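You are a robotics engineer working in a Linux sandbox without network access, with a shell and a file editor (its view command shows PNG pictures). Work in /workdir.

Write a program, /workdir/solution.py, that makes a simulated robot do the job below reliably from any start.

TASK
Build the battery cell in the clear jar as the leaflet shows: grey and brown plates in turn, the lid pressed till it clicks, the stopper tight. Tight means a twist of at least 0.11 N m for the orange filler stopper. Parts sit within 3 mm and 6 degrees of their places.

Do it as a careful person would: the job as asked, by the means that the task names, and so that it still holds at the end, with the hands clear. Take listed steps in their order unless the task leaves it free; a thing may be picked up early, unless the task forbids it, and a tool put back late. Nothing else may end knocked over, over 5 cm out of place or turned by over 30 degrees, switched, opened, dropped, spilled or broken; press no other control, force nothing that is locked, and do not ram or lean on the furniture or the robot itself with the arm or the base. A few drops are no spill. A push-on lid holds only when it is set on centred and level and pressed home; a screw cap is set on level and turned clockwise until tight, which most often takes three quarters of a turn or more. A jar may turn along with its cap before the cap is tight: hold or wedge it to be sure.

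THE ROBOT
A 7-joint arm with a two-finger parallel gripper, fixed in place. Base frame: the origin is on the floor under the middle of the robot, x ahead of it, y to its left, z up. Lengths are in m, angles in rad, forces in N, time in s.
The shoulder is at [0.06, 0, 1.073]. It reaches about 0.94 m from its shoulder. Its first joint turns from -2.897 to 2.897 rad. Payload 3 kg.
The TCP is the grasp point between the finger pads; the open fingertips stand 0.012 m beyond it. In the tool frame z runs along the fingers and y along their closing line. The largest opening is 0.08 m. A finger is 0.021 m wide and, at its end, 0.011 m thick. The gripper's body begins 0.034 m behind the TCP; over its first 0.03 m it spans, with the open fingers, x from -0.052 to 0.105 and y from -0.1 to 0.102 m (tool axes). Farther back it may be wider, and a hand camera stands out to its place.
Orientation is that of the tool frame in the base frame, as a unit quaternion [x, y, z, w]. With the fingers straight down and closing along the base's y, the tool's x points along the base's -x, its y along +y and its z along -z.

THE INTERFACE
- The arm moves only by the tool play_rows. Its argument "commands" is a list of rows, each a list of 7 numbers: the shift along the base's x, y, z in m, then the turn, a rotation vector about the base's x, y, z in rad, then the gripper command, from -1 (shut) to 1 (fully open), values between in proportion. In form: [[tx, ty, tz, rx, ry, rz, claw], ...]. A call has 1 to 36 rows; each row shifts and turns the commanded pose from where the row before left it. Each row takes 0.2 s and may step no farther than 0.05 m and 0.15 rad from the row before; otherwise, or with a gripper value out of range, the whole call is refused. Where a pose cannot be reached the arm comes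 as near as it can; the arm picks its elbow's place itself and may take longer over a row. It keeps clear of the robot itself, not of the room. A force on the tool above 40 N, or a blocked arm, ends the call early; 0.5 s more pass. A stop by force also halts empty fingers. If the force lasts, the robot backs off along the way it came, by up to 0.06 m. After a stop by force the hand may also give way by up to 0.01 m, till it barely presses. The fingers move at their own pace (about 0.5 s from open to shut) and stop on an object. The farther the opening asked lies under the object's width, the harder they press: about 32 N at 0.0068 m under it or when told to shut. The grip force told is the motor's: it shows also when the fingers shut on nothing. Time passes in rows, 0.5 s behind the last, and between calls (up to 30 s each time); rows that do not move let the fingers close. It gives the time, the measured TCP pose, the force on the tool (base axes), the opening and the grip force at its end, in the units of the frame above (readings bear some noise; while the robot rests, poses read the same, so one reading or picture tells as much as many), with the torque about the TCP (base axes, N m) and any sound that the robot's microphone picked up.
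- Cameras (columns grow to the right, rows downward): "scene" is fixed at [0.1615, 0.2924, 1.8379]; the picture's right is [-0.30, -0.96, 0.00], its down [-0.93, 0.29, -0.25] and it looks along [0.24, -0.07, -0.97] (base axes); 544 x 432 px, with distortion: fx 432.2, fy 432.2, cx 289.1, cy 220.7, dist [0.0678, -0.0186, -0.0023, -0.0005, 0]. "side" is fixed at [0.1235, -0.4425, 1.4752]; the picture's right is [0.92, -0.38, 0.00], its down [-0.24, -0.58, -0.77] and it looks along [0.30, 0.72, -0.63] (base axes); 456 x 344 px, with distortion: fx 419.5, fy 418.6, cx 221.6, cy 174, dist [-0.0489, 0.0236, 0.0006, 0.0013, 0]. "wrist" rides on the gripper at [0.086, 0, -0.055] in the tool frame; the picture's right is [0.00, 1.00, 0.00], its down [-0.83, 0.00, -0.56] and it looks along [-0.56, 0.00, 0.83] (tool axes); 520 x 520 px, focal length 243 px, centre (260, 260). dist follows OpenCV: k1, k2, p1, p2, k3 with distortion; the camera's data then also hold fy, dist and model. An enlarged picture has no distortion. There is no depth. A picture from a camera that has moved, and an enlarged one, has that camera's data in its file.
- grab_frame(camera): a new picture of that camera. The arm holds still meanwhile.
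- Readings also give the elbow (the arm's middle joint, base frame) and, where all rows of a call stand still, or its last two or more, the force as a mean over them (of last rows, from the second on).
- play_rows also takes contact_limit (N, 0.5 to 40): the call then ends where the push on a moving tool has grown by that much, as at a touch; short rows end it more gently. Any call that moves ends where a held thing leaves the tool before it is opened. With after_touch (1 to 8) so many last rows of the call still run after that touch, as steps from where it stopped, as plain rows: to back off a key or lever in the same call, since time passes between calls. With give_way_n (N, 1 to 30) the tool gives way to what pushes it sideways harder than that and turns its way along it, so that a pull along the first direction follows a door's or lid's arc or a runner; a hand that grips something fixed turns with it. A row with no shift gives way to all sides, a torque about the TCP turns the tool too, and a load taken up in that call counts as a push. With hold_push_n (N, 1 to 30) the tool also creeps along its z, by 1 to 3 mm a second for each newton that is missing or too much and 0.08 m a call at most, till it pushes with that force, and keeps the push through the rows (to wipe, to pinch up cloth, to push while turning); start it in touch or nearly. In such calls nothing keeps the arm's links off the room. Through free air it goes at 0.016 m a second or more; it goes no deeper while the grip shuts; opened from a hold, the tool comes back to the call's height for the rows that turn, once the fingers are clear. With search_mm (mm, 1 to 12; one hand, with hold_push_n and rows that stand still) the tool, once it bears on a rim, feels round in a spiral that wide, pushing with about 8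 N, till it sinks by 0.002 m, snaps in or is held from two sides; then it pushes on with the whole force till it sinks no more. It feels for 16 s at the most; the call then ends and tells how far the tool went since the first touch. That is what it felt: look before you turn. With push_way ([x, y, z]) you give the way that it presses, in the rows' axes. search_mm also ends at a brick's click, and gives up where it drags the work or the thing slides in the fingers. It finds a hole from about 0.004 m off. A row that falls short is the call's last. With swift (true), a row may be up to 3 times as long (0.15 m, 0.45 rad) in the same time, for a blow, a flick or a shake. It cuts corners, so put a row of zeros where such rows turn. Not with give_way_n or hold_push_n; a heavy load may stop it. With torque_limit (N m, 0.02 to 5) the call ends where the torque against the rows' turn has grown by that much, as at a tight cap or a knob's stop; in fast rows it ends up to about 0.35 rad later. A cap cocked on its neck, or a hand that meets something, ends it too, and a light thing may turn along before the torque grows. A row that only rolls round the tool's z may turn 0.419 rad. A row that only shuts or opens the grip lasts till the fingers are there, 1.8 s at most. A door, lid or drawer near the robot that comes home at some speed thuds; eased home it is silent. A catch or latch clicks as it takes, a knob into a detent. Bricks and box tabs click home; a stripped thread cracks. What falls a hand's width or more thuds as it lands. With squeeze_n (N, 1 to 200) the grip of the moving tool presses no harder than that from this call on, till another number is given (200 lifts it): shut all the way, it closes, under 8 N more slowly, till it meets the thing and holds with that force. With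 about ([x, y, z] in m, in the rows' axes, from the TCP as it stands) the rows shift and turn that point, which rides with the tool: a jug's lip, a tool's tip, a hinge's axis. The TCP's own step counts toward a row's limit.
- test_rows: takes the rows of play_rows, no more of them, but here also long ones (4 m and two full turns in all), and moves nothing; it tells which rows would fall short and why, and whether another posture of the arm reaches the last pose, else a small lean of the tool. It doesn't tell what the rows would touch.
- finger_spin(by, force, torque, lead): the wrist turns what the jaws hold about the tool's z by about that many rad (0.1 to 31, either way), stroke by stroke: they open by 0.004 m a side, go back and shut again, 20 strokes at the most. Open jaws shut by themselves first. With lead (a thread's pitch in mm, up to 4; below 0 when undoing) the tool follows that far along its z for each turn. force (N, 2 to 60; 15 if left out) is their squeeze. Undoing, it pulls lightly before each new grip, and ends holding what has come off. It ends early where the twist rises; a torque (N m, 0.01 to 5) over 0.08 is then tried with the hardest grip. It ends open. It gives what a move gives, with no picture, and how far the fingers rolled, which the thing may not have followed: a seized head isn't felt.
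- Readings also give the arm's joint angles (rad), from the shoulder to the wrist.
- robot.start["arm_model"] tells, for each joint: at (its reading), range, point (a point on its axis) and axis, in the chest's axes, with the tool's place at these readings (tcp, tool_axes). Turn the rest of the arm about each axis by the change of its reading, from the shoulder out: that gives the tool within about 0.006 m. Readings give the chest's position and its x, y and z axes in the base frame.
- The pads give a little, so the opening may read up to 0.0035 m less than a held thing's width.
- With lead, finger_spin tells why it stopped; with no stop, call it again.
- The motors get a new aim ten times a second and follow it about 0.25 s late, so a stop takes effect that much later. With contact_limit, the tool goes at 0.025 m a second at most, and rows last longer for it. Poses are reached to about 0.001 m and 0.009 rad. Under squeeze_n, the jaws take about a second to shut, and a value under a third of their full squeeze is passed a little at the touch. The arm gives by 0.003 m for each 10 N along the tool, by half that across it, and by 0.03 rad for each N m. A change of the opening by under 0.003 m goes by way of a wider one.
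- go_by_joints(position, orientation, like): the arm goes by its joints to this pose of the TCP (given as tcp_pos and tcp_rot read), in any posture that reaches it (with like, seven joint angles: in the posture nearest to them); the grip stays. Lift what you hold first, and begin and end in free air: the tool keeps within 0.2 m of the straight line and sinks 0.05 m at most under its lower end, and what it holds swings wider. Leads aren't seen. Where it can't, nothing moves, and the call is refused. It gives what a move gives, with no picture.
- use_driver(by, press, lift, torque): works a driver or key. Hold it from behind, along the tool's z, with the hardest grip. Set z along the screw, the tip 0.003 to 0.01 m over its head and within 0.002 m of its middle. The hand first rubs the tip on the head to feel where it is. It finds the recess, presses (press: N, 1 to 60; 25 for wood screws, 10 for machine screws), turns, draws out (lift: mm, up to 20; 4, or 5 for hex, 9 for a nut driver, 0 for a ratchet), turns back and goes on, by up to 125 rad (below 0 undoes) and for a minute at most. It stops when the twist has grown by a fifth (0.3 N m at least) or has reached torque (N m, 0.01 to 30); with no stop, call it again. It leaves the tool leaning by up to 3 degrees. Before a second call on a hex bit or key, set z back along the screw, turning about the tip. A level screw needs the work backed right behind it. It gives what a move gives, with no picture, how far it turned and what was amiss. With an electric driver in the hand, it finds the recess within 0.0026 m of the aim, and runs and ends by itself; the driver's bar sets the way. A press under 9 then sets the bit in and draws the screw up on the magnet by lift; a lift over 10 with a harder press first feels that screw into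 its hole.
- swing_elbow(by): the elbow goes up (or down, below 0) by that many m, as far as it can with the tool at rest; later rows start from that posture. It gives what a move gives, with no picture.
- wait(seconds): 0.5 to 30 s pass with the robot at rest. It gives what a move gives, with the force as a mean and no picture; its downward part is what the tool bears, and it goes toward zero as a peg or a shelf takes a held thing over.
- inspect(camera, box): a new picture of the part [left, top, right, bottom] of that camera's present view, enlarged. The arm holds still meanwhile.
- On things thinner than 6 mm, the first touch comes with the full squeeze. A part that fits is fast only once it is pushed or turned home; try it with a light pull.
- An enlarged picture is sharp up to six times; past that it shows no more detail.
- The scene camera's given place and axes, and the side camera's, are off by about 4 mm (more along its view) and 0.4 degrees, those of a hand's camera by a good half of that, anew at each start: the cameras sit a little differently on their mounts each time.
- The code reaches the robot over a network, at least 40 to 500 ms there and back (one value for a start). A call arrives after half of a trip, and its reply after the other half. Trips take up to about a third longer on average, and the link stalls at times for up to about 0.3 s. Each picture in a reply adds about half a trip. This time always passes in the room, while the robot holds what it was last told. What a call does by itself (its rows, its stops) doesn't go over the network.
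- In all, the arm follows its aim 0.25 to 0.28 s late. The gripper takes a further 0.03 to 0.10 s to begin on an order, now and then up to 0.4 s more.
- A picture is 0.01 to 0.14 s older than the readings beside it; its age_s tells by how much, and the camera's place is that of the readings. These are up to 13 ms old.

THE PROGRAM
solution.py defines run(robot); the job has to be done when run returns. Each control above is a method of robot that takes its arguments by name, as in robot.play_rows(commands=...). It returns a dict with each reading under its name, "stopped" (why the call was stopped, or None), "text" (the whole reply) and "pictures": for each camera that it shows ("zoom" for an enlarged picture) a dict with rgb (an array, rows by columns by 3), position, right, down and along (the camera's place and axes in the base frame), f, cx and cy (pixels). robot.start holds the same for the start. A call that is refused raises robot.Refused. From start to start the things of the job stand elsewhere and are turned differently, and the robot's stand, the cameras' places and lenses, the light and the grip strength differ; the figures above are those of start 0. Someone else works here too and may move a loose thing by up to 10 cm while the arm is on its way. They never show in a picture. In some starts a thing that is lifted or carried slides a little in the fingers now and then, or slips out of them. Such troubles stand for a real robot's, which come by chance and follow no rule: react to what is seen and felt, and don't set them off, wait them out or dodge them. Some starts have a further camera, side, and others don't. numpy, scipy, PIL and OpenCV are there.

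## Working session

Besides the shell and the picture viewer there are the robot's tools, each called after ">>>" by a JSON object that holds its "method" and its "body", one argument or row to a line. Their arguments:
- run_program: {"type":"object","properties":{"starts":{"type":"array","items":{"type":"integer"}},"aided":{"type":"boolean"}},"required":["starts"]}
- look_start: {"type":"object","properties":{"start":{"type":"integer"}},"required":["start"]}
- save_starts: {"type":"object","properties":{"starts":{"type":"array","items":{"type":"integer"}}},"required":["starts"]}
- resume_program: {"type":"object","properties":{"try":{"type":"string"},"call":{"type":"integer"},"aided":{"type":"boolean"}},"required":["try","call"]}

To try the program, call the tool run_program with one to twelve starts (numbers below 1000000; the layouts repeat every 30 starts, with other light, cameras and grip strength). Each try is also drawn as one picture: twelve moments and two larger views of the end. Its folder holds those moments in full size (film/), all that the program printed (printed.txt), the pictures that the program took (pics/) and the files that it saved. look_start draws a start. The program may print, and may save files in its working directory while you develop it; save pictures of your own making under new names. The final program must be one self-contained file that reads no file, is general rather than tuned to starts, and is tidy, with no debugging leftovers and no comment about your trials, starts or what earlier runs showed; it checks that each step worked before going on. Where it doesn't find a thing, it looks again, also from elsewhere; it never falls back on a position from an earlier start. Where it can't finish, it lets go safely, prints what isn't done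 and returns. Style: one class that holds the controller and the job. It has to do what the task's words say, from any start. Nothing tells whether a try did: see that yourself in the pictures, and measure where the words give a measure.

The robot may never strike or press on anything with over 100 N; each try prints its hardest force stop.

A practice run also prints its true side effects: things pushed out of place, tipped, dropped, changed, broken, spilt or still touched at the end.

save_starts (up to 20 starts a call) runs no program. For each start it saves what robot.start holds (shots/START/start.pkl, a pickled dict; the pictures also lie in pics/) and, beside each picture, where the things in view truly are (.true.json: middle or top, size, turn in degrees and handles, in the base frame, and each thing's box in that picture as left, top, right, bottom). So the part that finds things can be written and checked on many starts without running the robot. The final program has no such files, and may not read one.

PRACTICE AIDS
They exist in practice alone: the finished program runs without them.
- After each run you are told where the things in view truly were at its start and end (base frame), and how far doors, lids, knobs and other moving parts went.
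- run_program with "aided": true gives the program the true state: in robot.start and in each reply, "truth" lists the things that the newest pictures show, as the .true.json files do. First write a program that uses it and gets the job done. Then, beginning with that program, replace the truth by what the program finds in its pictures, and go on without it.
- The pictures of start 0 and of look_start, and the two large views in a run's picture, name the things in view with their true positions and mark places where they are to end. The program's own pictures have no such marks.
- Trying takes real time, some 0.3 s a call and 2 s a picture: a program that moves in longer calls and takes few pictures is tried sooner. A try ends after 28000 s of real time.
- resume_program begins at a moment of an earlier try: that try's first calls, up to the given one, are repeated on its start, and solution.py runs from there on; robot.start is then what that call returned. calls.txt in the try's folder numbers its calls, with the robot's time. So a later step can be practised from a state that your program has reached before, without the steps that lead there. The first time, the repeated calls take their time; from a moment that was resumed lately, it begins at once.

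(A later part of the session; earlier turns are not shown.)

```bash
cd /workdir; cat src/c_init.py src/d_see.py
```

```text
class CellBuilder:
    """Controls the arm and does the job. A step that goes wrong raises RuntimeError."""

    def __init__(self, robot):
        self.robot = robot
        self.random = np.random.default_rng(0)
        self.things = {}
        self.held = None
        self.sounds = ""
        self.table = TABLE_HEIGHT
        self.table_shade = None
        self.mount_error = np.eye(4)
        self.opening = 0.08
        self.note(robot.start)
        self.wrist = self.view_of(robot.start["pictures"]["wrist"])
        self.mount = np.linalg.inv(self.tool) @ self.wrist.given
        arm = robot.start["arm_model"]
        chest = pose(robot.start["chest position"])
        chest[:3, :3] = np.transpose(robot.start["chest axes"])
        self.joint_points = place(chest, np.array(arm["point"]))
        self.joint_axes = unit(np.array(arm["axis"]) @ chest[:3, :3].T)
        self.joint_zero = np.array(arm["at"])
        self.joint_range = np.transpose(arm["range"]) + [[0.08], [-0.08]]
        self.joint_range[0, 3] = 0.7
        self.tool_zero = self.tool
        self.shoulder = self.joint_points[0]

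    def placed(self):
        """The things whose places are known."""
        return [thing for thing in self.things.values() if thing.pose is not None]

    def add(self, name, kind, at=None):
        self.things[name] = SimpleNamespace(name=name, kind=kind, shape=SHAPES[kind], pose=at, last=None, rack=None, done=False)
        return self.things[name]

    def middle(self, thing):
        return place(thing.pose, thing.shape.middle[None])[0]

    def where(self, berth):
        return self.things[berth.host].pose @ berth.at

    def lose(self, thing, why):
        """Gives up a thing's pose, so that it will be searched for, and ends the step."""
        thing.last, thing.pose = self.middle(thing), None
        raise RuntimeError(f"the {thing.name} {why}")

    # ------------------------------------------------------------------ the arm

    def note(self, reply):
        """Takes over the readings of a reply."""
        self.tool = pose(reply["tcp_pos"], Rotation.from_quat(reply["tcp_rot"]).as_rotvec())
        self.width, self.joints = reply["width"], np.array(reply["joint angles"])
        self.force = np.array(reply.get("mean force") or reply["force"])
        self.sounds += str(reply.get("heard") or "")
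        if self.held:
            self.held.thing.pose = self.tool @ self.held.at
            if self.width < self.held.width - min(5 * MM, self.held.width / 2):
                thing, self.held = self.held.thing, None
                self.lose(thing, "slipped out of the fingers")
        return reply

    def forward(self, joints):
        """Tool poses, and points and directions of the joint axes, for rows of joint angles."""
        motion = np.tile(np.eye(4), (len(joints), 1, 1))
        points, axes = [], []
        for point, axis, angle in zip(self.joint_points, self.joint_axes, (joints - self.joint_zero).T):
            points.append(motion[:, :3, :3] @ point + motion[:, :3, 3])
            axes.append(motion[:, :3, :3] @ axis)
            motion = motion @ nudged(np.eye(4), np.outer(angle, np.r_[0, 0, 0, axis]), point)
        return motion @ self.tool_zero, np.stack(points, 1), np.stack(axes, 1)

    def inverse(self, tools):
        """Joint angles with the elbow up for tool poses, and whether they reach them."""
        away = tools[:, :3, 3] - 0.2 * tools[:, :3, 2] - self.shoulder
        joints = np.tile([0, 0.3, 0, 2.0, 0, 0.9, 0], (len(tools), 1))
        joints[:, 0] = np.arctan2(away[:, 1], away[:, 0])
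        twist = Rotation.from_matrix(np.swapaxes(self.forward(joints)[0][:, :3, :3], 1, 2) @ tools[:, :3, :3]).as_quat()
        lowest = self.joint_range[:, 6].mean() - np.pi
        joints[:, 6] = (2 * np.arctan2(twist[:, 2], twist[:, 3]) - lowest) % (2 * np.pi) + lowest
        for pull in np.linspace(0.5, -0.2, 36).clip(0):
            joints = joints.clip(*self.joint_range)
            reached, points, axes = self.forward(joints)
            error = difference(reached, tools)
            slopes = np.concatenate([np.cross(axes, reached[:, None, :3, 3] - points), 0.3 * axes], 2)
            drift = -pull * joints * [0, 0, 0.5, 0, 0.15, 0, 0]
            wanted = error * [1, 1, 1, 0.3, 0.3, 0.3] - np.einsum("nj,njd->nd", drift, slopes)
            gram = np.swapaxes(slopes, 1, 2) @ slopes + (1e-4 + 2e-3 * pull) * np.eye(6)
            step = drift + (slopes @ np.linalg.solve(gram, wanted[..., None]))[..., 0]
            joints = joints + step / np.maximum(np.abs(step).max(1, keepdims=True) / 0.4, 1)
        return joints.clip(*self.joint_range), np.all(np.abs(error) < np.repeat([0.5 * MM, 0.2 * DEG], 3), axis=1)

    def hand_things(self, tool, width):
        fingers = [tool @ pose(turn=Z * turn) @ pose(Y * width / 2) for turn in (0, np.pi)]
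        return [SimpleNamespace(shape=FINGER, pose=finger) for finger in fingers] + [SimpleNamespace(shape=HAND, pose=tool)]

    def obstacles(self, but=()):
        """The boxes of all known things, without the table."""
        boxes = [boxes_of(thing.shape, thing.pose) for thing in self.placed() if all(thing is not other for other in but)]
        boxes.append((pose(-9 * Z)[None], np.zeros((1, 3))))
        return tuple(np.concatenate(column) for column in zip(*boxes))

    def table_box(self, raised=0.0):
        return pose(Z * (self.table + raised - 0.1))[None], np.array([[2, 2, 0.1]])

    def hand_gaps(self, tools, width, fixed):
        return np.min([gaps_between(boxes_of(part.shape, part.pose), fixed) for part in self.hand_things(tools, width)], axis=0)

    def arm_gaps(self, joints, fixed):
        """The gaps between the boxes and balls laid round the wrist and the forearm."""
        tools, points, _ = self.forward(joints)
        wrist, elbow = points[:, 5], points[:, 3]
        balls = np.stack([tools[:, :3, 3] - 0.21 * tools[:, :3, 2]] + [wrist + t * (elbow - wrist) for t in (0, 0.2, 0.45, 0.7, 1)], 1)
        local = np.einsum("bij,nabi->nabj", fixed[0][:, :3, :3], balls[:, :, None] - fixed[0][:, :3, 3])
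        return (np.linalg.norm(np.maximum(np.abs(local) - fixed[1], 0), axis=-1).min(2) - ARM_RADII).min(1)

    def gaps(self, tools, joints, raised=0.0):
        """How much room the arm, the hand and what it holds have at these poses, over a table `raised` so much."""
        carried = [self.held.thing] if self.held else []
        fixed = tuple(np.concatenate(pair) for pair in zip(self.obstacles(carried), self.table_box(raised)))
        room = np.minimum(self.hand_gaps(tools, max(self.width, self.opening), fixed), self.arm_gaps(joints, fixed))
        for thing in carried:
            room = np.minimum(room, gaps_between(boxes_of(thing.shape, tools @ self.held.at), fixed))
        return room

    def line(self, start, end, step, turn=0.12):
        """Poses along the straight way from `start` (left out) to `end`."""
        way = difference(start, end)
        count = int(max(np.linalg.norm(way[:3]) / step, np.linalg.norm(way[3:]) / turn)) + 1
        return list(nudged(start, np.outer(np.arange(1, count + 1) / count, way)))

    def follow(self, poses, **options):
        """Plays the poses as rows. Returns why the arm stopped early, or None."""
        claw = self.opening / 0.04 - 1
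        while poses:
            part, poses = poses[:30], poses[30:]
            part = self.line(self.tool, part[0], 0.048, 0.145) + part[1:]
            rows = [[*step, claw] for step in difference(np.array([self.tool] + part[:-1]), np.array(part)).tolist()]
            if not poses:
                rows.append([0, 0, 0, 0, 0, 0, claw])
            reply = self.note(self.robot.play_rows(commands=rows, **options))
            if reply["stopped"]:
                return reply["stopped"]
        return None

    def off(self, target):
        """How far the tool is from a pose, a turn counting as at 0.1 m."""
        return np.linalg.norm(difference(self.tool, target) * [1, 1, 1, 0.1, 0.1, 0.1])

    def move(self, target, step=0.03, within=3 * MM, **options):
        """A straight move through free air."""
        for _ in range(3):
            stopped = self.follow(self.line(self.tool, target, step), **options)
            if stopped:
                raise RuntimeError(f"the hand met something ({stopped})")
            if self.off(target) < within:
                return
        if self.off(target) > 4 * MM:
            raise RuntimeError("the arm falls short of its aim")

    def set_opening(self, opening):
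        self.opening = float(np.clip(opening, 0, 0.08))
        self.note(self.robot.play_rows(commands=[[0, 0, 0, 0, 0, 0, self.opening / 0.04 - 1]]))

    def route(self, target, margin):
        """The lowest way up, across and down to a pose that keeps `margin` from everything, or None."""
        ends = np.array([self.tool, target])
        end_joints, reachable = self.inverse(ends)
        if not reachable[1]:
            return None
        end_joints[0] = self.joints
        least = np.minimum(self.gaps(ends, end_joints) - 2 * MM, margin)
        inwards = unit((self.shoulder - ends[:, :3, 3]) * [1, 1, 0])
        for rise in (None, 0, 0.02, 0.04, 0.07, 0.1, 0.15, 0.2, 0.3):
            tops, top_joints = ends.copy(), end_joints.copy()
            for k in (0, 1) if rise is not None else ():
                lift = Z * (ends[:, 2, 3].max() + rise - ends[k, 2, 3])
                tries = np.array([shifted(ends[k], lift + inwards[k] * pull) for pull in (0, 0.02, 0.05, 0.1, 0.15)])
                joints, reachable = self.inverse(tries)
                if reachable.any() and lift[2] > MM:
                    tops[k], top_joints[k] = tries[reachable.argmax()], joints[reachable.argmax()]
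            sweep = np.linspace(*top_joints, 200)
            across = self.forward(sweep)[0]
            across[:, :3, 3] += np.linspace(*(tops - across[[0, -1]])[:, :3, 3], 200)
            steps = difference(across[:-1], across[1:])
            effort = np.cumsum(np.maximum(np.linalg.norm(steps[:, :3], axis=1) / 0.036, np.linalg.norm(steps[:, 3:], axis=1) / 0.11))
            up, down = self.line(ends[0], tops[0], 0.012), self.line(tops[1], target, 0.012)
            local = rise is None and np.linalg.norm(difference(*ends)[:3]) < 0.06
            if (self.gaps(across[::4], sweep[::4], 0 if local else 0.045).min() >= (min(least) if local else margin)
                    and self.gaps(np.array(up), np.linspace(end_joints[0], top_joints[0], len(up))).min() >= least[0]
                    and self.gaps(np.array(down), np.linspace(top_joints[1], end_joints[1], len(down))).min() >= least[1]):
                rows = list(across[1:][np.flatnonzero(np.diff(effort.astype(int)))]) + [tops[1]]
                return self.line(ends[0], tops[0], 0.036) + rows + self.line(tops[1], target, 0.03)
        return None

    def travel(self, target, within=3 * MM):
        """Goes to a pose by a way that is clear."""
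        if abs(self.joints[2]) > 0.5 and abs(self.inverse(self.tool[None])[0][0, 2]) < 0.25:
            self.note(self.robot.swing_elbow(by=0.2))
        poses = self.route(target, 0.025) or self.route(target, 0.01)
        if poses is None:
            raise RuntimeError("there is no clear way")
        stopped = self.follow(poses)
        if stopped:
            raise RuntimeError(f"the hand met something ({stopped})")
        if self.off(target) > 0.01:
            self.note(self.robot.go_by_joints(position=target[:3, 3].tolist(), like=self.inverse(target[None])[0][0].tolist(),
                                              orientation=Rotation.from_matrix(target[:3, :3]).as_quat().tolist()))
        if self.off(target) > within:
            self.move(target, within=within)

    # ------------------------------------------------------------------ seeing

    def view_of(self, picture):
        given = np.eye(4)
        given[:3] = np.column_stack([picture[key] for key in ("right", "down", "along", "position")])
        return SimpleNamespace(given=given, f=picture["f"], centre=np.array([picture["cx"], picture["cy"]]),
                               rgb=cv2.GaussianBlur(picture["rgb"].astype(np.float32), (0, 0), 0.7),
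                               hand=self.hand_things(self.tool, self.width), chance=None)

    def project(self, view, points):
        """Pixels and depths of points."""
        local = place(np.linalg.inv(view.given @ self.mount_error).astype(points.dtype), points)
        depth = np.maximum(local[..., 2], 1e-3)
        return local[..., :2] * (view.f / depth[..., None]) + view.centre.astype(points.dtype), depth

    def rays(self, view, pixels):
        """The camera's place, and the rays through pixels, each of depth 1."""
        camera = view.given @ self.mount_error
        return camera[:3, 3], np.column_stack([(pixels - view.centre) / view.f, np.ones(len(pixels))]) @ camera[:3, :3].T

    def trace(self, view, pixels, things, through_glass=False):
        """What the models put at these pixels: depth, colour, normal and the number of the thing."""
        eye, rays = self.rays(view, pixels)
        nearness = np.maximum(rays[:, 2] / (self.table - 2 * MM - eye[2]), 1e-3)
        colour, normal, owner = np.full(len(rays), TABLE), np.tile(Z, (len(rays), 1)), np.full(len(rays), -1)
        ways = unit(rays)
        for number, thing in enumerate(things + view.hand):
            turn, shape = thing.pose[:3, :3], thing.shape
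            towards = turn @ shape.middle + thing.pose[:3, 3] - eye
            near = np.flatnonzero(towards @ towards - (ways @ towards) ** 2 < shape.radius ** 2)
            if len(near):
                found, face = cast(shape, (eye - thing.pose[:3, 3]) @ turn, rays[near] @ turn, through_glass)
                wins = found > nearness[near]
                near, face = near[wins], face[wins]
                nearness[near], colour[near], owner[near] = found[wins], shape.colours[face], number
                normal[near] = shape.planes[face, :3] @ turn.T
        return 1 / nearness, colour, normal, owner

    def chances(self, rgb):
        """For each pixel and colour of the palette, how well they agree, from 0 to 1."""
        logs = np.log(rgb + 4) - self.table_shade
        tint = np.stack([logs[..., 0] - logs[..., 1], logs[..., 2] - logs[..., 1], logs.mean(-1)], -1)
        trust = np.minimum(np.exp((tint[..., 2:] + 0.5) * [1.1, 1.1, 0]), 1)
        misfit = np.stack([(((tint - mean) * scale * trust) ** 2).sum(-1) for mean, scale in PALETTE], -1)
        agreement = (1 + misfit / 6) ** -4
        return (agreement / np.maximum(agreement.max(-1, keepdims=True), 0.008)).astype(np.float32)

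    def edge_clues(self, thing, view, reach):
        """The thing's visible edge points, each with the picture's best edges within `reach` of it."""
        things = [thing] + [other for other in self.placed() if other is not thing]
        camera = view.given @ self.mount_error
        points = place(thing.pose, thing.shape.edges[:, 0])
        along, left, right = np.moveaxis(thing.shape.edges[:, 1:] @ thing.pose[:3, :3].T, 1, 0)
        sight = unit(points - camera[:3, 3])
        faces_left, faces_right = (left * sight).sum(1) < 0, (right * sight).sum(1) < 0
        sheet = np.cross(sight, along)
        pixels, depth = self.project(view, points)
        keep = (faces_left != faces_right) | (faces_left & ((left * right).sum(1) < 0.8))
        keep &= (np.linalg.norm(sheet, axis=1) > 0.25) & (depth > 0.03)
        keep &= np.all((pixels > 5) & (pixels < np.array(view.rgb.shape[1::-1]) - 6), axis=1)
        points, pixels, depth, sheet = points[keep], pixels[keep], depth[keep], sheet[keep]
        across = unit(sheet @ camera[:3, :2])
        traced = self.trace(view, np.vstack([pixels, pixels - 2.5 * across, pixels + 2.5 * across]), things, True)
        far, colour, normal, owner = (np.stack(np.split(values, 3)) for values in traced)
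        keep = (far[0] > depth - 1.2 * MM) & np.any(owner[1:] == 0, axis=0) & np.all(owner < len(things), axis=0)
        keep &= (colour[1] != colour[2]) | ((normal[1] * normal[2]).sum(1) < 0.8)
        if keep.sum() < 6:
            return None
        points, pixels, across, colour, owner = points[keep], pixels[keep], across[keep], colour[1:, keep], owner[1:, keep]
        size = depth[keep] / view.f
        steps = np.arange(-int(reach / size.min()) - 6, int(reach / size.min()) + 7)
        line = pixels[:, None] + steps[:, None] * across[:, None]
        sideways = across[:, None, ::-1] * [1, -1]
        profile = np.mean([cv2.remap(view.rgb, (line + k * sideways).astype(np.float32), None, cv2.INTER_LINEAR,
                                     borderMode=cv2.BORDER_REPLICATE) for k in (-1.5, 0, 1.5)], axis=0)
        slope = np.linalg.norm(profile[:, 4:-2] - profile[:, 2:-4], axis=-1)
        contrast = (slope / (0.05 * profile[:, 3:-3].mean(-1) + 2.5)) ** 2
        strength = contrast / (contrast + 1)
        chance = np.pad(self.chances(profile), ((0, 0), (0, 0), (0, 1)))
        rows = np.arange(len(points))
        for side, beside in enumerate((chance[:, :-6], chance[:, 6:])):
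            mine, other = beside[rows, :, colour[side]], beside[rows, :, colour[1 - side]]
            mine[colour[side] == ANY] = 1
            expected = (owner[side] == 0) | (colour[0] == colour[1])
            strength *= 0.2 + 0.8 * np.where(expected[:, None], mine, 1 - other * (1 - mine))
        before, peak, after = slope[:, :-2], slope[:, 1:-1], slope[:, 2:]
        strength = strength[:, 1:-1] * ((peak > before) & (peak >= after))
        offset = steps[4:-4] + 0.5 * (after - before) / np.maximum(2 * peak - before - after, 1e-6)
        best = np.argsort(-strength, axis=1)[:, :4]
        way = np.column_stack([across, -((pixels - view.centre) * across).sum(1) / view.f]) @ camera[:3, :3].T
        return SimpleNamespace(points=points, way=way, offsets=offset[rows[:, None], best] * size[:, None],
                               strengths=strength[rows[:, None], best], blur=np.maximum(0.8 * size, 0.25 * MM),
                               weight=np.full(len(points), min(1.0, 60 / len(points))), camera=camera)

    def fit(self, thing, views, doubt, reach, axes=np.eye(3), calibrate=False):
        """Moves a thing's pose onto the edges in the views. `doubt` tells how far off it may be
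        (shift and turn, along `axes`). With `calibrate` the camera's mount is fitted as well.
        Returns the share of its visible edges that the pictures bear out."""
        basis = np.kron(np.eye(2), axes) * doubt
        known = np.zeros(12 if calibrate else 6)
        reaches = [max(reach / 2.2 ** k, 1.2 * MM) for k in range(int(np.log(max(reach / MM, 1)) / 0.79) + 2)]
        for reach in reaches:
            clues = [clue for clue in (self.edge_clues(thing, view, reach) for view in views) if clue]
            if not clues:
                return 0.0
            middle = place(thing.pose, thing.shape.middle[None])
            slopes = []
            for clue in clues:
                slope = [np.hstack([clue.way, np.cross(clue.points - middle, clue.way)]) @ basis]
                if calibrate:
                    lever = np.cross(clue.points - clue.camera[:3, 3], clue.way)
                    slope.append(-np.hstack([clue.way @ clue.camera[:3, :3], lever @ clue.camera[:3, :3]]) * MOUNT_SPREAD)
                slopes.append(np.hstack(slope))
            offsets, strengths, blur, weight = (np.concatenate([getattr(clue, key) for clue in clues])
                                                for key in ("offsets", "strengths", "blur", "weight"))
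            step, support = self.best_step(np.vstack(slopes), offsets, strengths, blur, weight, known, reach)
            known += step
            thing.pose = nudged(thing.pose, basis @ step[:6], thing.shape.middle)
            if calibrate:
                self.mount_error = self.mount_error @ pose(*np.split(step[6:] * MOUNT_SPREAD, 2))
        return support

    def best_step(self, slopes, offsets, strengths, blur, weight, known, reach):
        """The step, in units of its spread, that brings most edge points onto edges of the picture."""
        def agreement(steps, tolerance):
            miss = (offsets - (steps @ slopes.T)[..., None]) / np.maximum(blur, tolerance)[:, None]
            return strengths * np.exp(-0.5 * np.minimum(miss ** 2, 40))

        step = np.zeros(len(known))
        stiffness = slopes.T @ (slopes * weight[:, None])
        scatter = np.linalg.cholesky(np.linalg.inv(stiffness / weight.sum() * len(step) / reach ** 2 * 3 + np.eye(len(step))))
        for scale in (1, 0.5, 0.25) if reach > 1.5 * MM else ():
            tries = step + np.vstack([0 * step, self.random.normal(size=(250, len(step))) @ scatter.T * scale])
            merit = agreement(tries, reach * scale / 4).max(-1) @ weight - 0.25 * ((known + tries) ** 2).sum(1)
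            step = tries[merit.argmax()]
        for tolerance in np.geomspace(reach / 5, reach / 10, 6):
            share = agreement(step, 1.5 * np.maximum(blur, tolerance))
            share *= (weight / np.maximum(blur, tolerance) ** 2 / (share.sum(1) + 0.15))[:, None]
            step = np.linalg.solve(slopes.T @ (slopes * share.sum(1)[:, None]) + np.eye(len(step)),
                                   slopes.T @ (share * offsets).sum(1) - known)
        return step, agreement(step, 2 * blur).max(1) @ weight / weight.sum()

    def evidence(self, view, known):
        """Maps of how much better each colour explains the picture than the known things do, and of their depth."""
        stride = 1 if view.f < 400 else 3
        if view.chance is None:
            view.chance = self.chances(view.rgb[::stride, ::stride])
        rows, columns = np.indices(view.chance.shape[:2])
        pixels = np.column_stack([columns.ravel(), rows.ravel()]) * float(stride)
        depth, colour, _, owner = (values.reshape(*rows.shape, -1)[..., 0] for values in self.trace(view, pixels, known))
        expected = np.take_along_axis(view.chance, np.minimum(colour, ORANGE)[..., None], -1)
        gain = np.maximum(view.chance - np.maximum(expected, 0.3), -0.45)
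        printed = [number for number, thing in enumerate(known) if thing.kind == "leaflet"]
        gain[(colour >= ANY) | np.isin(owner, printed)] = 0
        bare = cv2.morphologyEx(np.uint8(view.chance[..., TABLE] > 0.8), cv2.MORPH_OPEN, np.ones((7, 7)))
        table = np.zeros_like(bare)
        if bare.any():
            cv2.fillConvexPoly(table, cv2.convexHull(cv2.findNonZero(bare)), 1)
        beyond = ((table == 0) & (owner < 0))[..., None] & (np.arange(len(PALETTE)) != CREAM)
        gain[beyond] = np.minimum(gain[beyond], 0)
        depth[colour == GLASS] = 9
        return SimpleNamespace(view=view, stride=stride, gain=np.pad(gain, ((1, 1), (1, 1), (0, 0))),
                               depth=np.pad(depth, 1), pixels=pixels, counts=np.pad((gain != 0).any(-1), 1))

    def colour_score(self, shape, poses, maps, every=1, by_pixels=False):
        """For each pose: the evidence that the shape gathers there, and the most it could."""
        spots, colours = shape.spots[::every], shape.spot_colours[::every]
        gathered, most = np.zeros((2, len(poses)))
        for chunk in np.array_split(np.arange(len(poses)), len(poses) // 2000 + 1):
            points = place(poses[chunk].astype(np.float32), spots)
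            for seen in maps:
                sight = np.einsum("nij,ni->nj", poses[chunk, :3, :3], seen.view.given[:3, 3] - poses[chunk, :3, 3])
                area = shape.spot_areas[:, ::every][((sight - shape.middle) @ SIGHTS.T).argmax(1)]
                pixels, depth = self.project(seen.view, points)
                column, row = (np.clip(pixels[..., k] / seen.stride + 1.5, 0, seen.depth.shape[1 - k] - 1).astype(int)
                               for k in (0, 1))
                area = area / (depth ** 2 if by_pixels else 1) * (depth < seen.depth[row, column] + 0.012)
                gathered[chunk] += (area * seen.gain[row, column, colours]).sum(1)
                most[chunk] += (area * seen.counts[row, column]).sum(1) * 0.7
        return gathered, most + 1e-9

    def guesses(self, shape, maps, rests, count):
        """Poses that put some spot of the shape on a pixel of its colour. Without `rests`, in any posture."""
        poses = np.tile(np.eye(4), (count, 1, 1))
        if rests is None:
            poses[:, :3, :3] = Rotation.random(count, random_state=self.random).as_matrix()
        else:
            yaw = Rotation.from_rotvec(self.random.uniform(-np.pi, np.pi, (count, 1)) * Z)
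            poses[:, :3, :3] = (yaw * Rotation.from_rotvec(self.random.choice(np.array(rests, float), count))).as_matrix()
        poses[:, 2, 3] = self.table - place(poses, shape.corners)[..., 2].min(1)
        if rests is None:
            poses[:, 2, 3] += self.random.choice([0, 0, 0.01, 0.026, 0.026, 0.05, 0.09], count)
        spot = self.random.integers(len(shape.spots), size=count)
        points = place(poses, shape.spots[spot, None])[:, 0]
        source = self.random.integers(len(maps), size=count)
        for (number, seen), colour in product(enumerate(maps), np.unique(shape.spot_colours)):
            which = np.flatnonzero((source == number) & (shape.spot_colours[spot] == colour))
            weights = np.maximum(cv2.blur(seen.gain[1:-1, 1:-1, colour], (5, 5)), 0).astype(float).ravel() ** 2 + 1e-12
            eye, rays = self.rays(seen.view, seen.pixels[self.random.choice(len(weights), len(which), p=weights / weights.sum())])
            reach = (points[which, 2] - eye[2]) / np.minimum(rays[:, 2], -0.05)
            poses[which, :2, 3] = (eye + rays * reach[:, None] - points[which])[:, :2]
        return poses

    def hunt(self, shape, maps, rests, near=None):
        """The likeliest few poses of a shape by colour, if given within (point, radius) `near`."""
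        poses = self.guesses(shape, maps, rests, 12000 if rests else 60000)
        if near is not None:
            poses = poses[np.linalg.norm(place(poses, shape.middle[None])[:, 0, :2] - near[0][:2], axis=1) < near[1]]
        if len(poses) == 0:
            return []
        scores = self.colour_score(shape, poses, maps, 4, not rests)[0]
        freedom = np.array([1, 1, 0, 0, 0, 1]) if rests else np.ones(6)
        for keep, scale in zip((240, 240, 160, 120, 80, 60, 40, 40, 30, 30), np.geomspace(0.25, 0.025, 10)):
            poses = poses[np.argsort(-scores)[:keep]]
            steps = self.random.normal(size=(len(poses), 14 if rests else 30, 6)) * freedom * scale
            steps *= self.random.uniform(0.3, 1.2, steps.shape[:2] + (1,)) * np.repeat([shape.radius * 0.7, 1], 3)
            steps[:, 0] = 0
            tries = nudged(np.repeat(poses, steps.shape[1], 0), steps.reshape(-1, 6), shape.middle)
            tries[:, 2, 3] += np.maximum(self.table - place(tries, shape.corners)[..., 2].min(1), 0)
            merit = self.colour_score(shape, tries, maps, 2 if keep > 100 else 1, not rests)[0].reshape(steps.shape[:2])
            poses, scores = tries[merit.argmax(1) + np.arange(len(poses)) * steps.shape[1]], merit.max(1)
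        best = []
        for found in poses[np.argsort(-scores)][np.sort(-scores) < -0.75 * scores.max()]:
            if all(np.abs(place(found, shape.corners) - place(other, shape.corners)).max() > shape.radius / 4 for other in best):
                best.append(found)
        return best[:4 if rests else 8]
```

```bash
cd /workdir; cat src/e_find.py
```

```text
    # ------------------------------------------------------------------ finding things

    def look(self, thing=None, margin=0.015):
        """A picture from the wrist camera, enlarged round a thing if one is given."""
        if thing is not None:
            self.wrist.given = self.tool @ self.mount
            pixels, depth = self.project(self.wrist, place(thing.pose, thing.shape.corners))
            size = self.wrist.rgb.shape[0]
            half = min(max(np.ptp(pixels, axis=0).max() / 2 + margin * self.wrist.f / depth.mean(), 44), size / 2)
            centre = np.clip((pixels.min(0) + pixels.max(0)) / 2, half, size - half)
            box = [int(edge) for edge in (*(centre - half), *(centre + half))]
            view = self.view_of(self.robot.inspect(camera="wrist", box=box)["pictures"]["zoom"])
        else:
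            view = self.view_of(self.robot.grab_frame(camera="wrist")["pictures"]["wrist"])
        self.tool = view.given @ np.linalg.inv(self.mount)
        return view

    def bearing(self, point):
        return np.arctan2(*(point - self.shoulder)[1::-1])

    def face(self, point, distance, heading, lean=0.0):
        """Takes the camera to look at a point, as nearly as it can from this distance, heading and lean."""
        changes = np.array(list(product(range(-90, 91, 15), range(-45, 16, 15), (0, 0.03, 0.07, 0.12))))
        changes = changes[np.argsort((changes / [40, 20, 0.04]) ** 2 @ np.ones(3))]
        tools = np.array([pose(turn=Z * (heading + turn * DEG)) @ pose(turn=Y * (lean + tip * DEG)) @ DOWN for turn, tip, _ in changes])
        cameras = tools @ self.mount
        tools[:, :3, 3] = point - cameras[:, :3, 3] - cameras[:, :3, 2] * (distance + changes[:, 2:])
        for some in np.array_split(tools, 8):
            joints, reachable = self.inverse(some)
            for tool in some[reachable & (self.gaps(some, joints) > 0.03)][:3]:
                if self.route(tool, 0.025):
                    return self.travel(tool, 0.01)
        raise RuntimeError("there is no place to look from")

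    def learn_table_shade(self, view):
        """Colours are judged against the table's: it is the bluest large surface in sight."""
        logs = np.log(view.rgb[:330].reshape(-1, 3) + 4)
        blueness = logs[:, 2] - logs[:, 1]
        blue = blueness > np.quantile(blueness, 0.9) - 0.025
        self.table_shade = np.median(logs[blue], axis=0)

    def work_bearing(self):
        """The direction in which the wooden fixtures stand, from the scene camera."""
        view = self.view_of(self.robot.start["pictures"]["scene"])
        self.learn_table_shade(view)
        view.hand = []
        seen = self.evidence(view, [])
        wood = cv2.erode(seen.gain[1:-1, 1:-1, WOOD], np.ones((2, 2))).ravel() > 0.5
        if wood.sum() < 20:
            return self.bearing(self.tool[:3, 3])
        eye, rays = self.rays(view, seen.pixels[wood])
        return self.bearing(np.mean(eye + rays * (self.table - eye[2]) / rays[:, 2:], axis=0))

    def overview(self, turns, radius=0.42):
        """Wide pictures of the table from high up, at these bearings from the middle of the work."""
        views = []
        for bearing in self.work + np.array(turns):
            above = self.shoulder + [radius * np.cos(bearing), radius * np.sin(bearing), 0.07]
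            self.travel(pose(above, Z * bearing) @ DOWN, 0.01)
            views.append(self.look())
        return views

    def judge(self, thing, views):
        """The share of the thing's pixels that have the colour they should have."""
        things, agreement = [thing] + [other for other in self.placed() if other is not thing], [[0]]
        for view in views:
            pixels = self.project(view, place(thing.pose, thing.shape.spots))[0].round()
            pixels = pixels[np.all((pixels >= 0) & (pixels < view.rgb.shape[1::-1]), axis=1)]
            _, colour, _, owner = self.trace(view, pixels, things)
            mine = (owner == 0) & (colour < ANY)
            column, row = pixels[mine].astype(int).T
            agreement.append(self.chances(view.rgb[row, column])[np.arange(len(row)), colour[mine]])
        return np.concatenate(agreement).mean()

    def find(self, thing, views, rests, near=None, hints=()):
        """Gives the thing the pose that suits the views best, of those hunted and those hinted at.
        Returns its merit, 0 if none will do."""
        thing.pose = None
        maps = [self.evidence(view, self.placed()) for view in views]
        found = []
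        for thing.pose in [*hints, *self.hunt(thing.shape, maps, rests, near)]:
            support = self.fit(thing, views, spread(5, 0.5, 0.01, 5) if rests else spread(5, 5, 8, 8), 6 * MM)
            gathered, most = self.colour_score(thing.shape, thing.pose[None], maps, by_pixels=not rests)
            found.append((thing.pose, gathered[0], gathered[0] / most[0], support))
        fullest = max([gathered for _, gathered, _, _ in found] + [1e-9])
        merits = [(share + 2 * support) / 3 * (gathered / fullest) ** 0.5 if share > 0.15 and support > 0.38 else 0
                  for _, gathered, share, support in found] + [0]
        self.log("find", thing.name, rests is None, [(round(g / fullest, 2), round(a, 2), round(b, 2)) for _, g, a, b in found])
        thing.pose = found[np.argmax(merits)][0] if max(merits) > 0 else None
        return max(merits)

    def must_find(self, thing, views):
        """Finds a fixture, if need be with further pictures from elsewhere."""
        for turns, radius in (((), 0), ((-0.3, 0.3), 0.55), ((-1, 1), 0.42)):
            views += self.overview(turns, radius)
            if self.find(thing, views, RESTS[thing.kind]):
                return
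        raise RuntimeError(f"the {thing.name} is not to be seen")

    def survey(self):
        """Finds everything on the table, and measures the jar and the camera's mount closely."""
        self.work = self.work_bearing()
        views = self.overview((-0.5, 0, 0.5))
        self.learn_table_shade(views[1])
        self.find(self.add("leaflet", "leaflet"), views, RESTS["leaflet"])
        racks = [self.add(kind, kind) for kind in ("brown rack", "grey rack")]
        for rack in racks:
            rack.shape = self.loaded_shape(rack, self.slots(rack))
            self.must_find(rack, views)
        self.must_find(self.add("base", "base"), views)
        self.measure_jar()
        for rack in racks:
            self.stock(rack, views)
        self.table_views = views = views[:3] + self.overview((0.4, 0, -0.4), 0.62)
        for kind in ("lid", "stopper", "rest", "short strap", "long strap"):
            self.find(self.add(kind, kind), views, RESTS[kind])

    def measure_jar(self):
        base = self.things["base"]
        jar = self.add("jar", "jar", base.pose @ pose(12 * MM * Z))
        target = self.middle(jar) + 0.02 * Z
        sides = [jar.pose @ pose(turn=Z * quarter * np.pi / 2) for quarter in range(4)]
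        facing = max((np.arctan2(side[1, 1], side[0, 1]) for side in sides), key=lambda a: np.cos(a - self.bearing(target)))
        views = []
        for stations in (((-70, 0), (0, -25), (0, 25), (70, 0)), ((130, 0), (180, 0))):
            for turn, lean in stations:
                self.face(target, 0.17, facing + turn * DEG, lean * DEG)
                views.append(self.look(jar))
            gathered, most = self.colour_score(jar.shape, np.array(sides), [self.evidence(view, []) for view in views])
            jar.pose = sides[gathered.argmax()]
            self.log("labels", gathered / most)
            if (gathered / most)[gathered.argmax()] > 0.1:
                break
        base.pose = jar.pose @ pose(-12 * MM * Z)
        start = jar.pose
        self.fit(base, views, spread(5, 3, 0.01, 2), 10 * MM, calibrate=True)
        jar.pose = base.pose @ pose(12 * MM * Z)
        support = self.fit(jar, views, spread(1.5, 2, 0.02, 1), 2.5 * MM, calibrate=True)
        self.log("jar", support, difference(start, jar.pose) / spread(1, 1, 1, 1), difference(np.eye(4), self.mount_error) / spread(1, 1, 1, 1))
        if support < 0.4:
            raise RuntimeError("the jar can't be measured")
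        self.jar_home = jar.pose
        base.pose = jar.pose @ pose(-12 * MM * Z)
        for thing in self.placed():
            if thing is not jar and thing is not base:
                thing.pose = shifted(thing.pose, Z * (base.pose[2, 3] - self.table))
        self.table = base.pose[2, 3]
        self.work = self.bearing(target)

    def slots(self, rack):
        """The poses of plates in a rack, in its frame."""
        count = round(np.ptp(SHAPES[rack.kind].corners[:, 1]) / 0.04)
        return [pose([0, 0.04 * (k - (count - 1) / 2), 0.006]) for k in range(count)]

    def loaded_shape(self, rack, plates):
        """A rack together with plates at these poses in it."""
        solids = SHAPES[rack.kind.replace("rack", "plate")].solids
        return make_shape(*SHAPES[rack.kind].solids,
                          *[(colour, place(at, corners * MM) / MM) for at in plates for colour, corners in solids])

    def stock(self, rack, views):
        """Looks closely at a rack and enters its plates."""
        middle = self.middle(rack)
        heading = min((np.arctan2(*(rack.pose[1::-1, 1] * side)) for side in (1, -1)), key=lambda a: -np.cos(a - self.bearing(middle)))
        self.face(middle, 0.28, heading)
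        close = [self.look(rack)]
        flips = np.array([rack.pose, rack.pose @ pose(turn=Z * np.pi)])
        supports = []
        for k in (0, 1):
            rack.pose = flips[k]
            supports.append(self.fit(rack, close, spread(5, 0.5, 0.05, 2), 8 * MM) + self.judge(rack, close))
            flips[k] = rack.pose
        self.log("stock", rack.name, supports)
        rack.pose, rack.shape = flips[np.argmax(supports)], SHAPES[rack.kind]
        kind = rack.kind.replace("rack", "plate")
        for number, slot in enumerate(self.slots(rack), 1):
            plate = self.add(f"{kind} {number}", kind, rack.pose @ slot)
            plate.rack, plate.slot = rack, slot

    def confirm(self, thing, doubt, reach, earlier=()):
        """Takes a picture of a thing where it should be and refines its pose, also by `earlier` views.
        Returns the view, or None if the thing isn't there."""
        before, view = thing.pose, self.look(thing)
        support = self.fit(thing, [view], doubt, reach)
        share = self.judge(thing, [view])
        self.log("confirm", thing.name, round(support, 2), round(share, 2), difference(before, thing.pose) / spread(1, 1, 1, 1))
        if support < 0.35 or share < 0.5:
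            thing.pose = before
            return None
        if earlier:
            self.fit(thing, [view, *earlier], doubt, 2 * MM)
        self.refit(self.things["jar"], view)
        return view

    def refit(self, thing, view):
        """Follows a thing that may have shifted a little, as the jar does in its base."""
        last = thing.pose
        if thing.kind == "jar":
            thing.pose = self.jar_home
        clues = self.edge_clues(thing, view, 2 * MM)
        if not clues or len(clues.points) < 60 or self.fit(thing, [view], spread(0.6, 0.05, 0.01, 0.5), 2 * MM) < 0.45:
            thing.pose = last

    def views_round(self, point, distance, thing=None):
        """Pictures of a place from three sides."""
        views = []
        for turn in (-55, 0, 55):
            self.face(point, distance, self.bearing(point) + turn * DEG)
            views.append(self.look(thing, 0.04))
        return views

    def locate(self, thing, views, near, hints=()):
        """Finds a thing however it lies; the postures in which it can rest on the table are favoured."""
        found = [(self.find(thing, views, None, near, hints), thing.pose)]
        found += [(self.find(thing, views, [rest], near) * 1.04, thing.pose) for rest in RESTS[thing.kind]]
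        thing.pose = max(found, key=lambda entry: entry[0])[1]
        return thing.pose is not None

    def study(self, thing, hints=()):
        """Looks at a thing closely to tell how it lies."""
        middle = self.middle(thing)
        return self.locate(thing, self.views_round(middle, 0.22, thing), (middle, 0.06), [thing.pose, *hints])

    def follow_rack(self, rack):
        """Finds a rack anew with the plates that stand in it. True if it has been moved."""
        plates, before = [thing for thing in self.things.values() if thing.rack is rack], rack.pose
        views = self.views_round(self.middle(rack), 0.38)
        for plate in plates:
            plate.pose = None
        rack.shape = self.loaded_shape(rack, [plate.slot for plate in plates])
        if not self.find(rack, views, RESTS[rack.kind], (before[:3, 3], 0.15), [before]):
            rack.pose = before
        if rack.pose[:3, 0] @ before[:3, 0] < 0:
            rack.pose = rack.pose @ pose(turn=Z * np.pi)
        rack.shape = SHAPES[rack.kind]
        for plate in plates:
            plate.pose = rack.pose @ plate.slot
        return np.abs(place(rack.pose, rack.shape.corners) - place(before, rack.shape.corners)).max() > 4 * MM

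    def search(self, thing, seats):
        """Finds a thing that is not where it was: first round its last place, then all over the table."""
        if thing.rack and self.follow_rack(thing.rack):
            return
        thing.rack = thing.pose = None
        if thing.last is not None:
            hints = [at for at in map(self.where, seats[:1] + self.free_slots(thing)) if np.linalg.norm((at[:3, 3] - thing.last)[:2]) < 0.06]
            views = self.views_round(np.r_[thing.last[:2], self.table + 0.04], 0.33)
            if self.locate(thing, views, (thing.last, 0.2), hints) and self.study(thing):
                return
        for turns, radius in (((-0.6, 0, 0.6), 0.42), ((0.45, 0, -0.45), 0.62), ((-1.1, 1.1), 0.5)):
            if self.locate(thing, self.overview(turns, radius), None) and self.study(thing):
                return
        raise RuntimeError(f"the {thing.name} is not to be seen")
```

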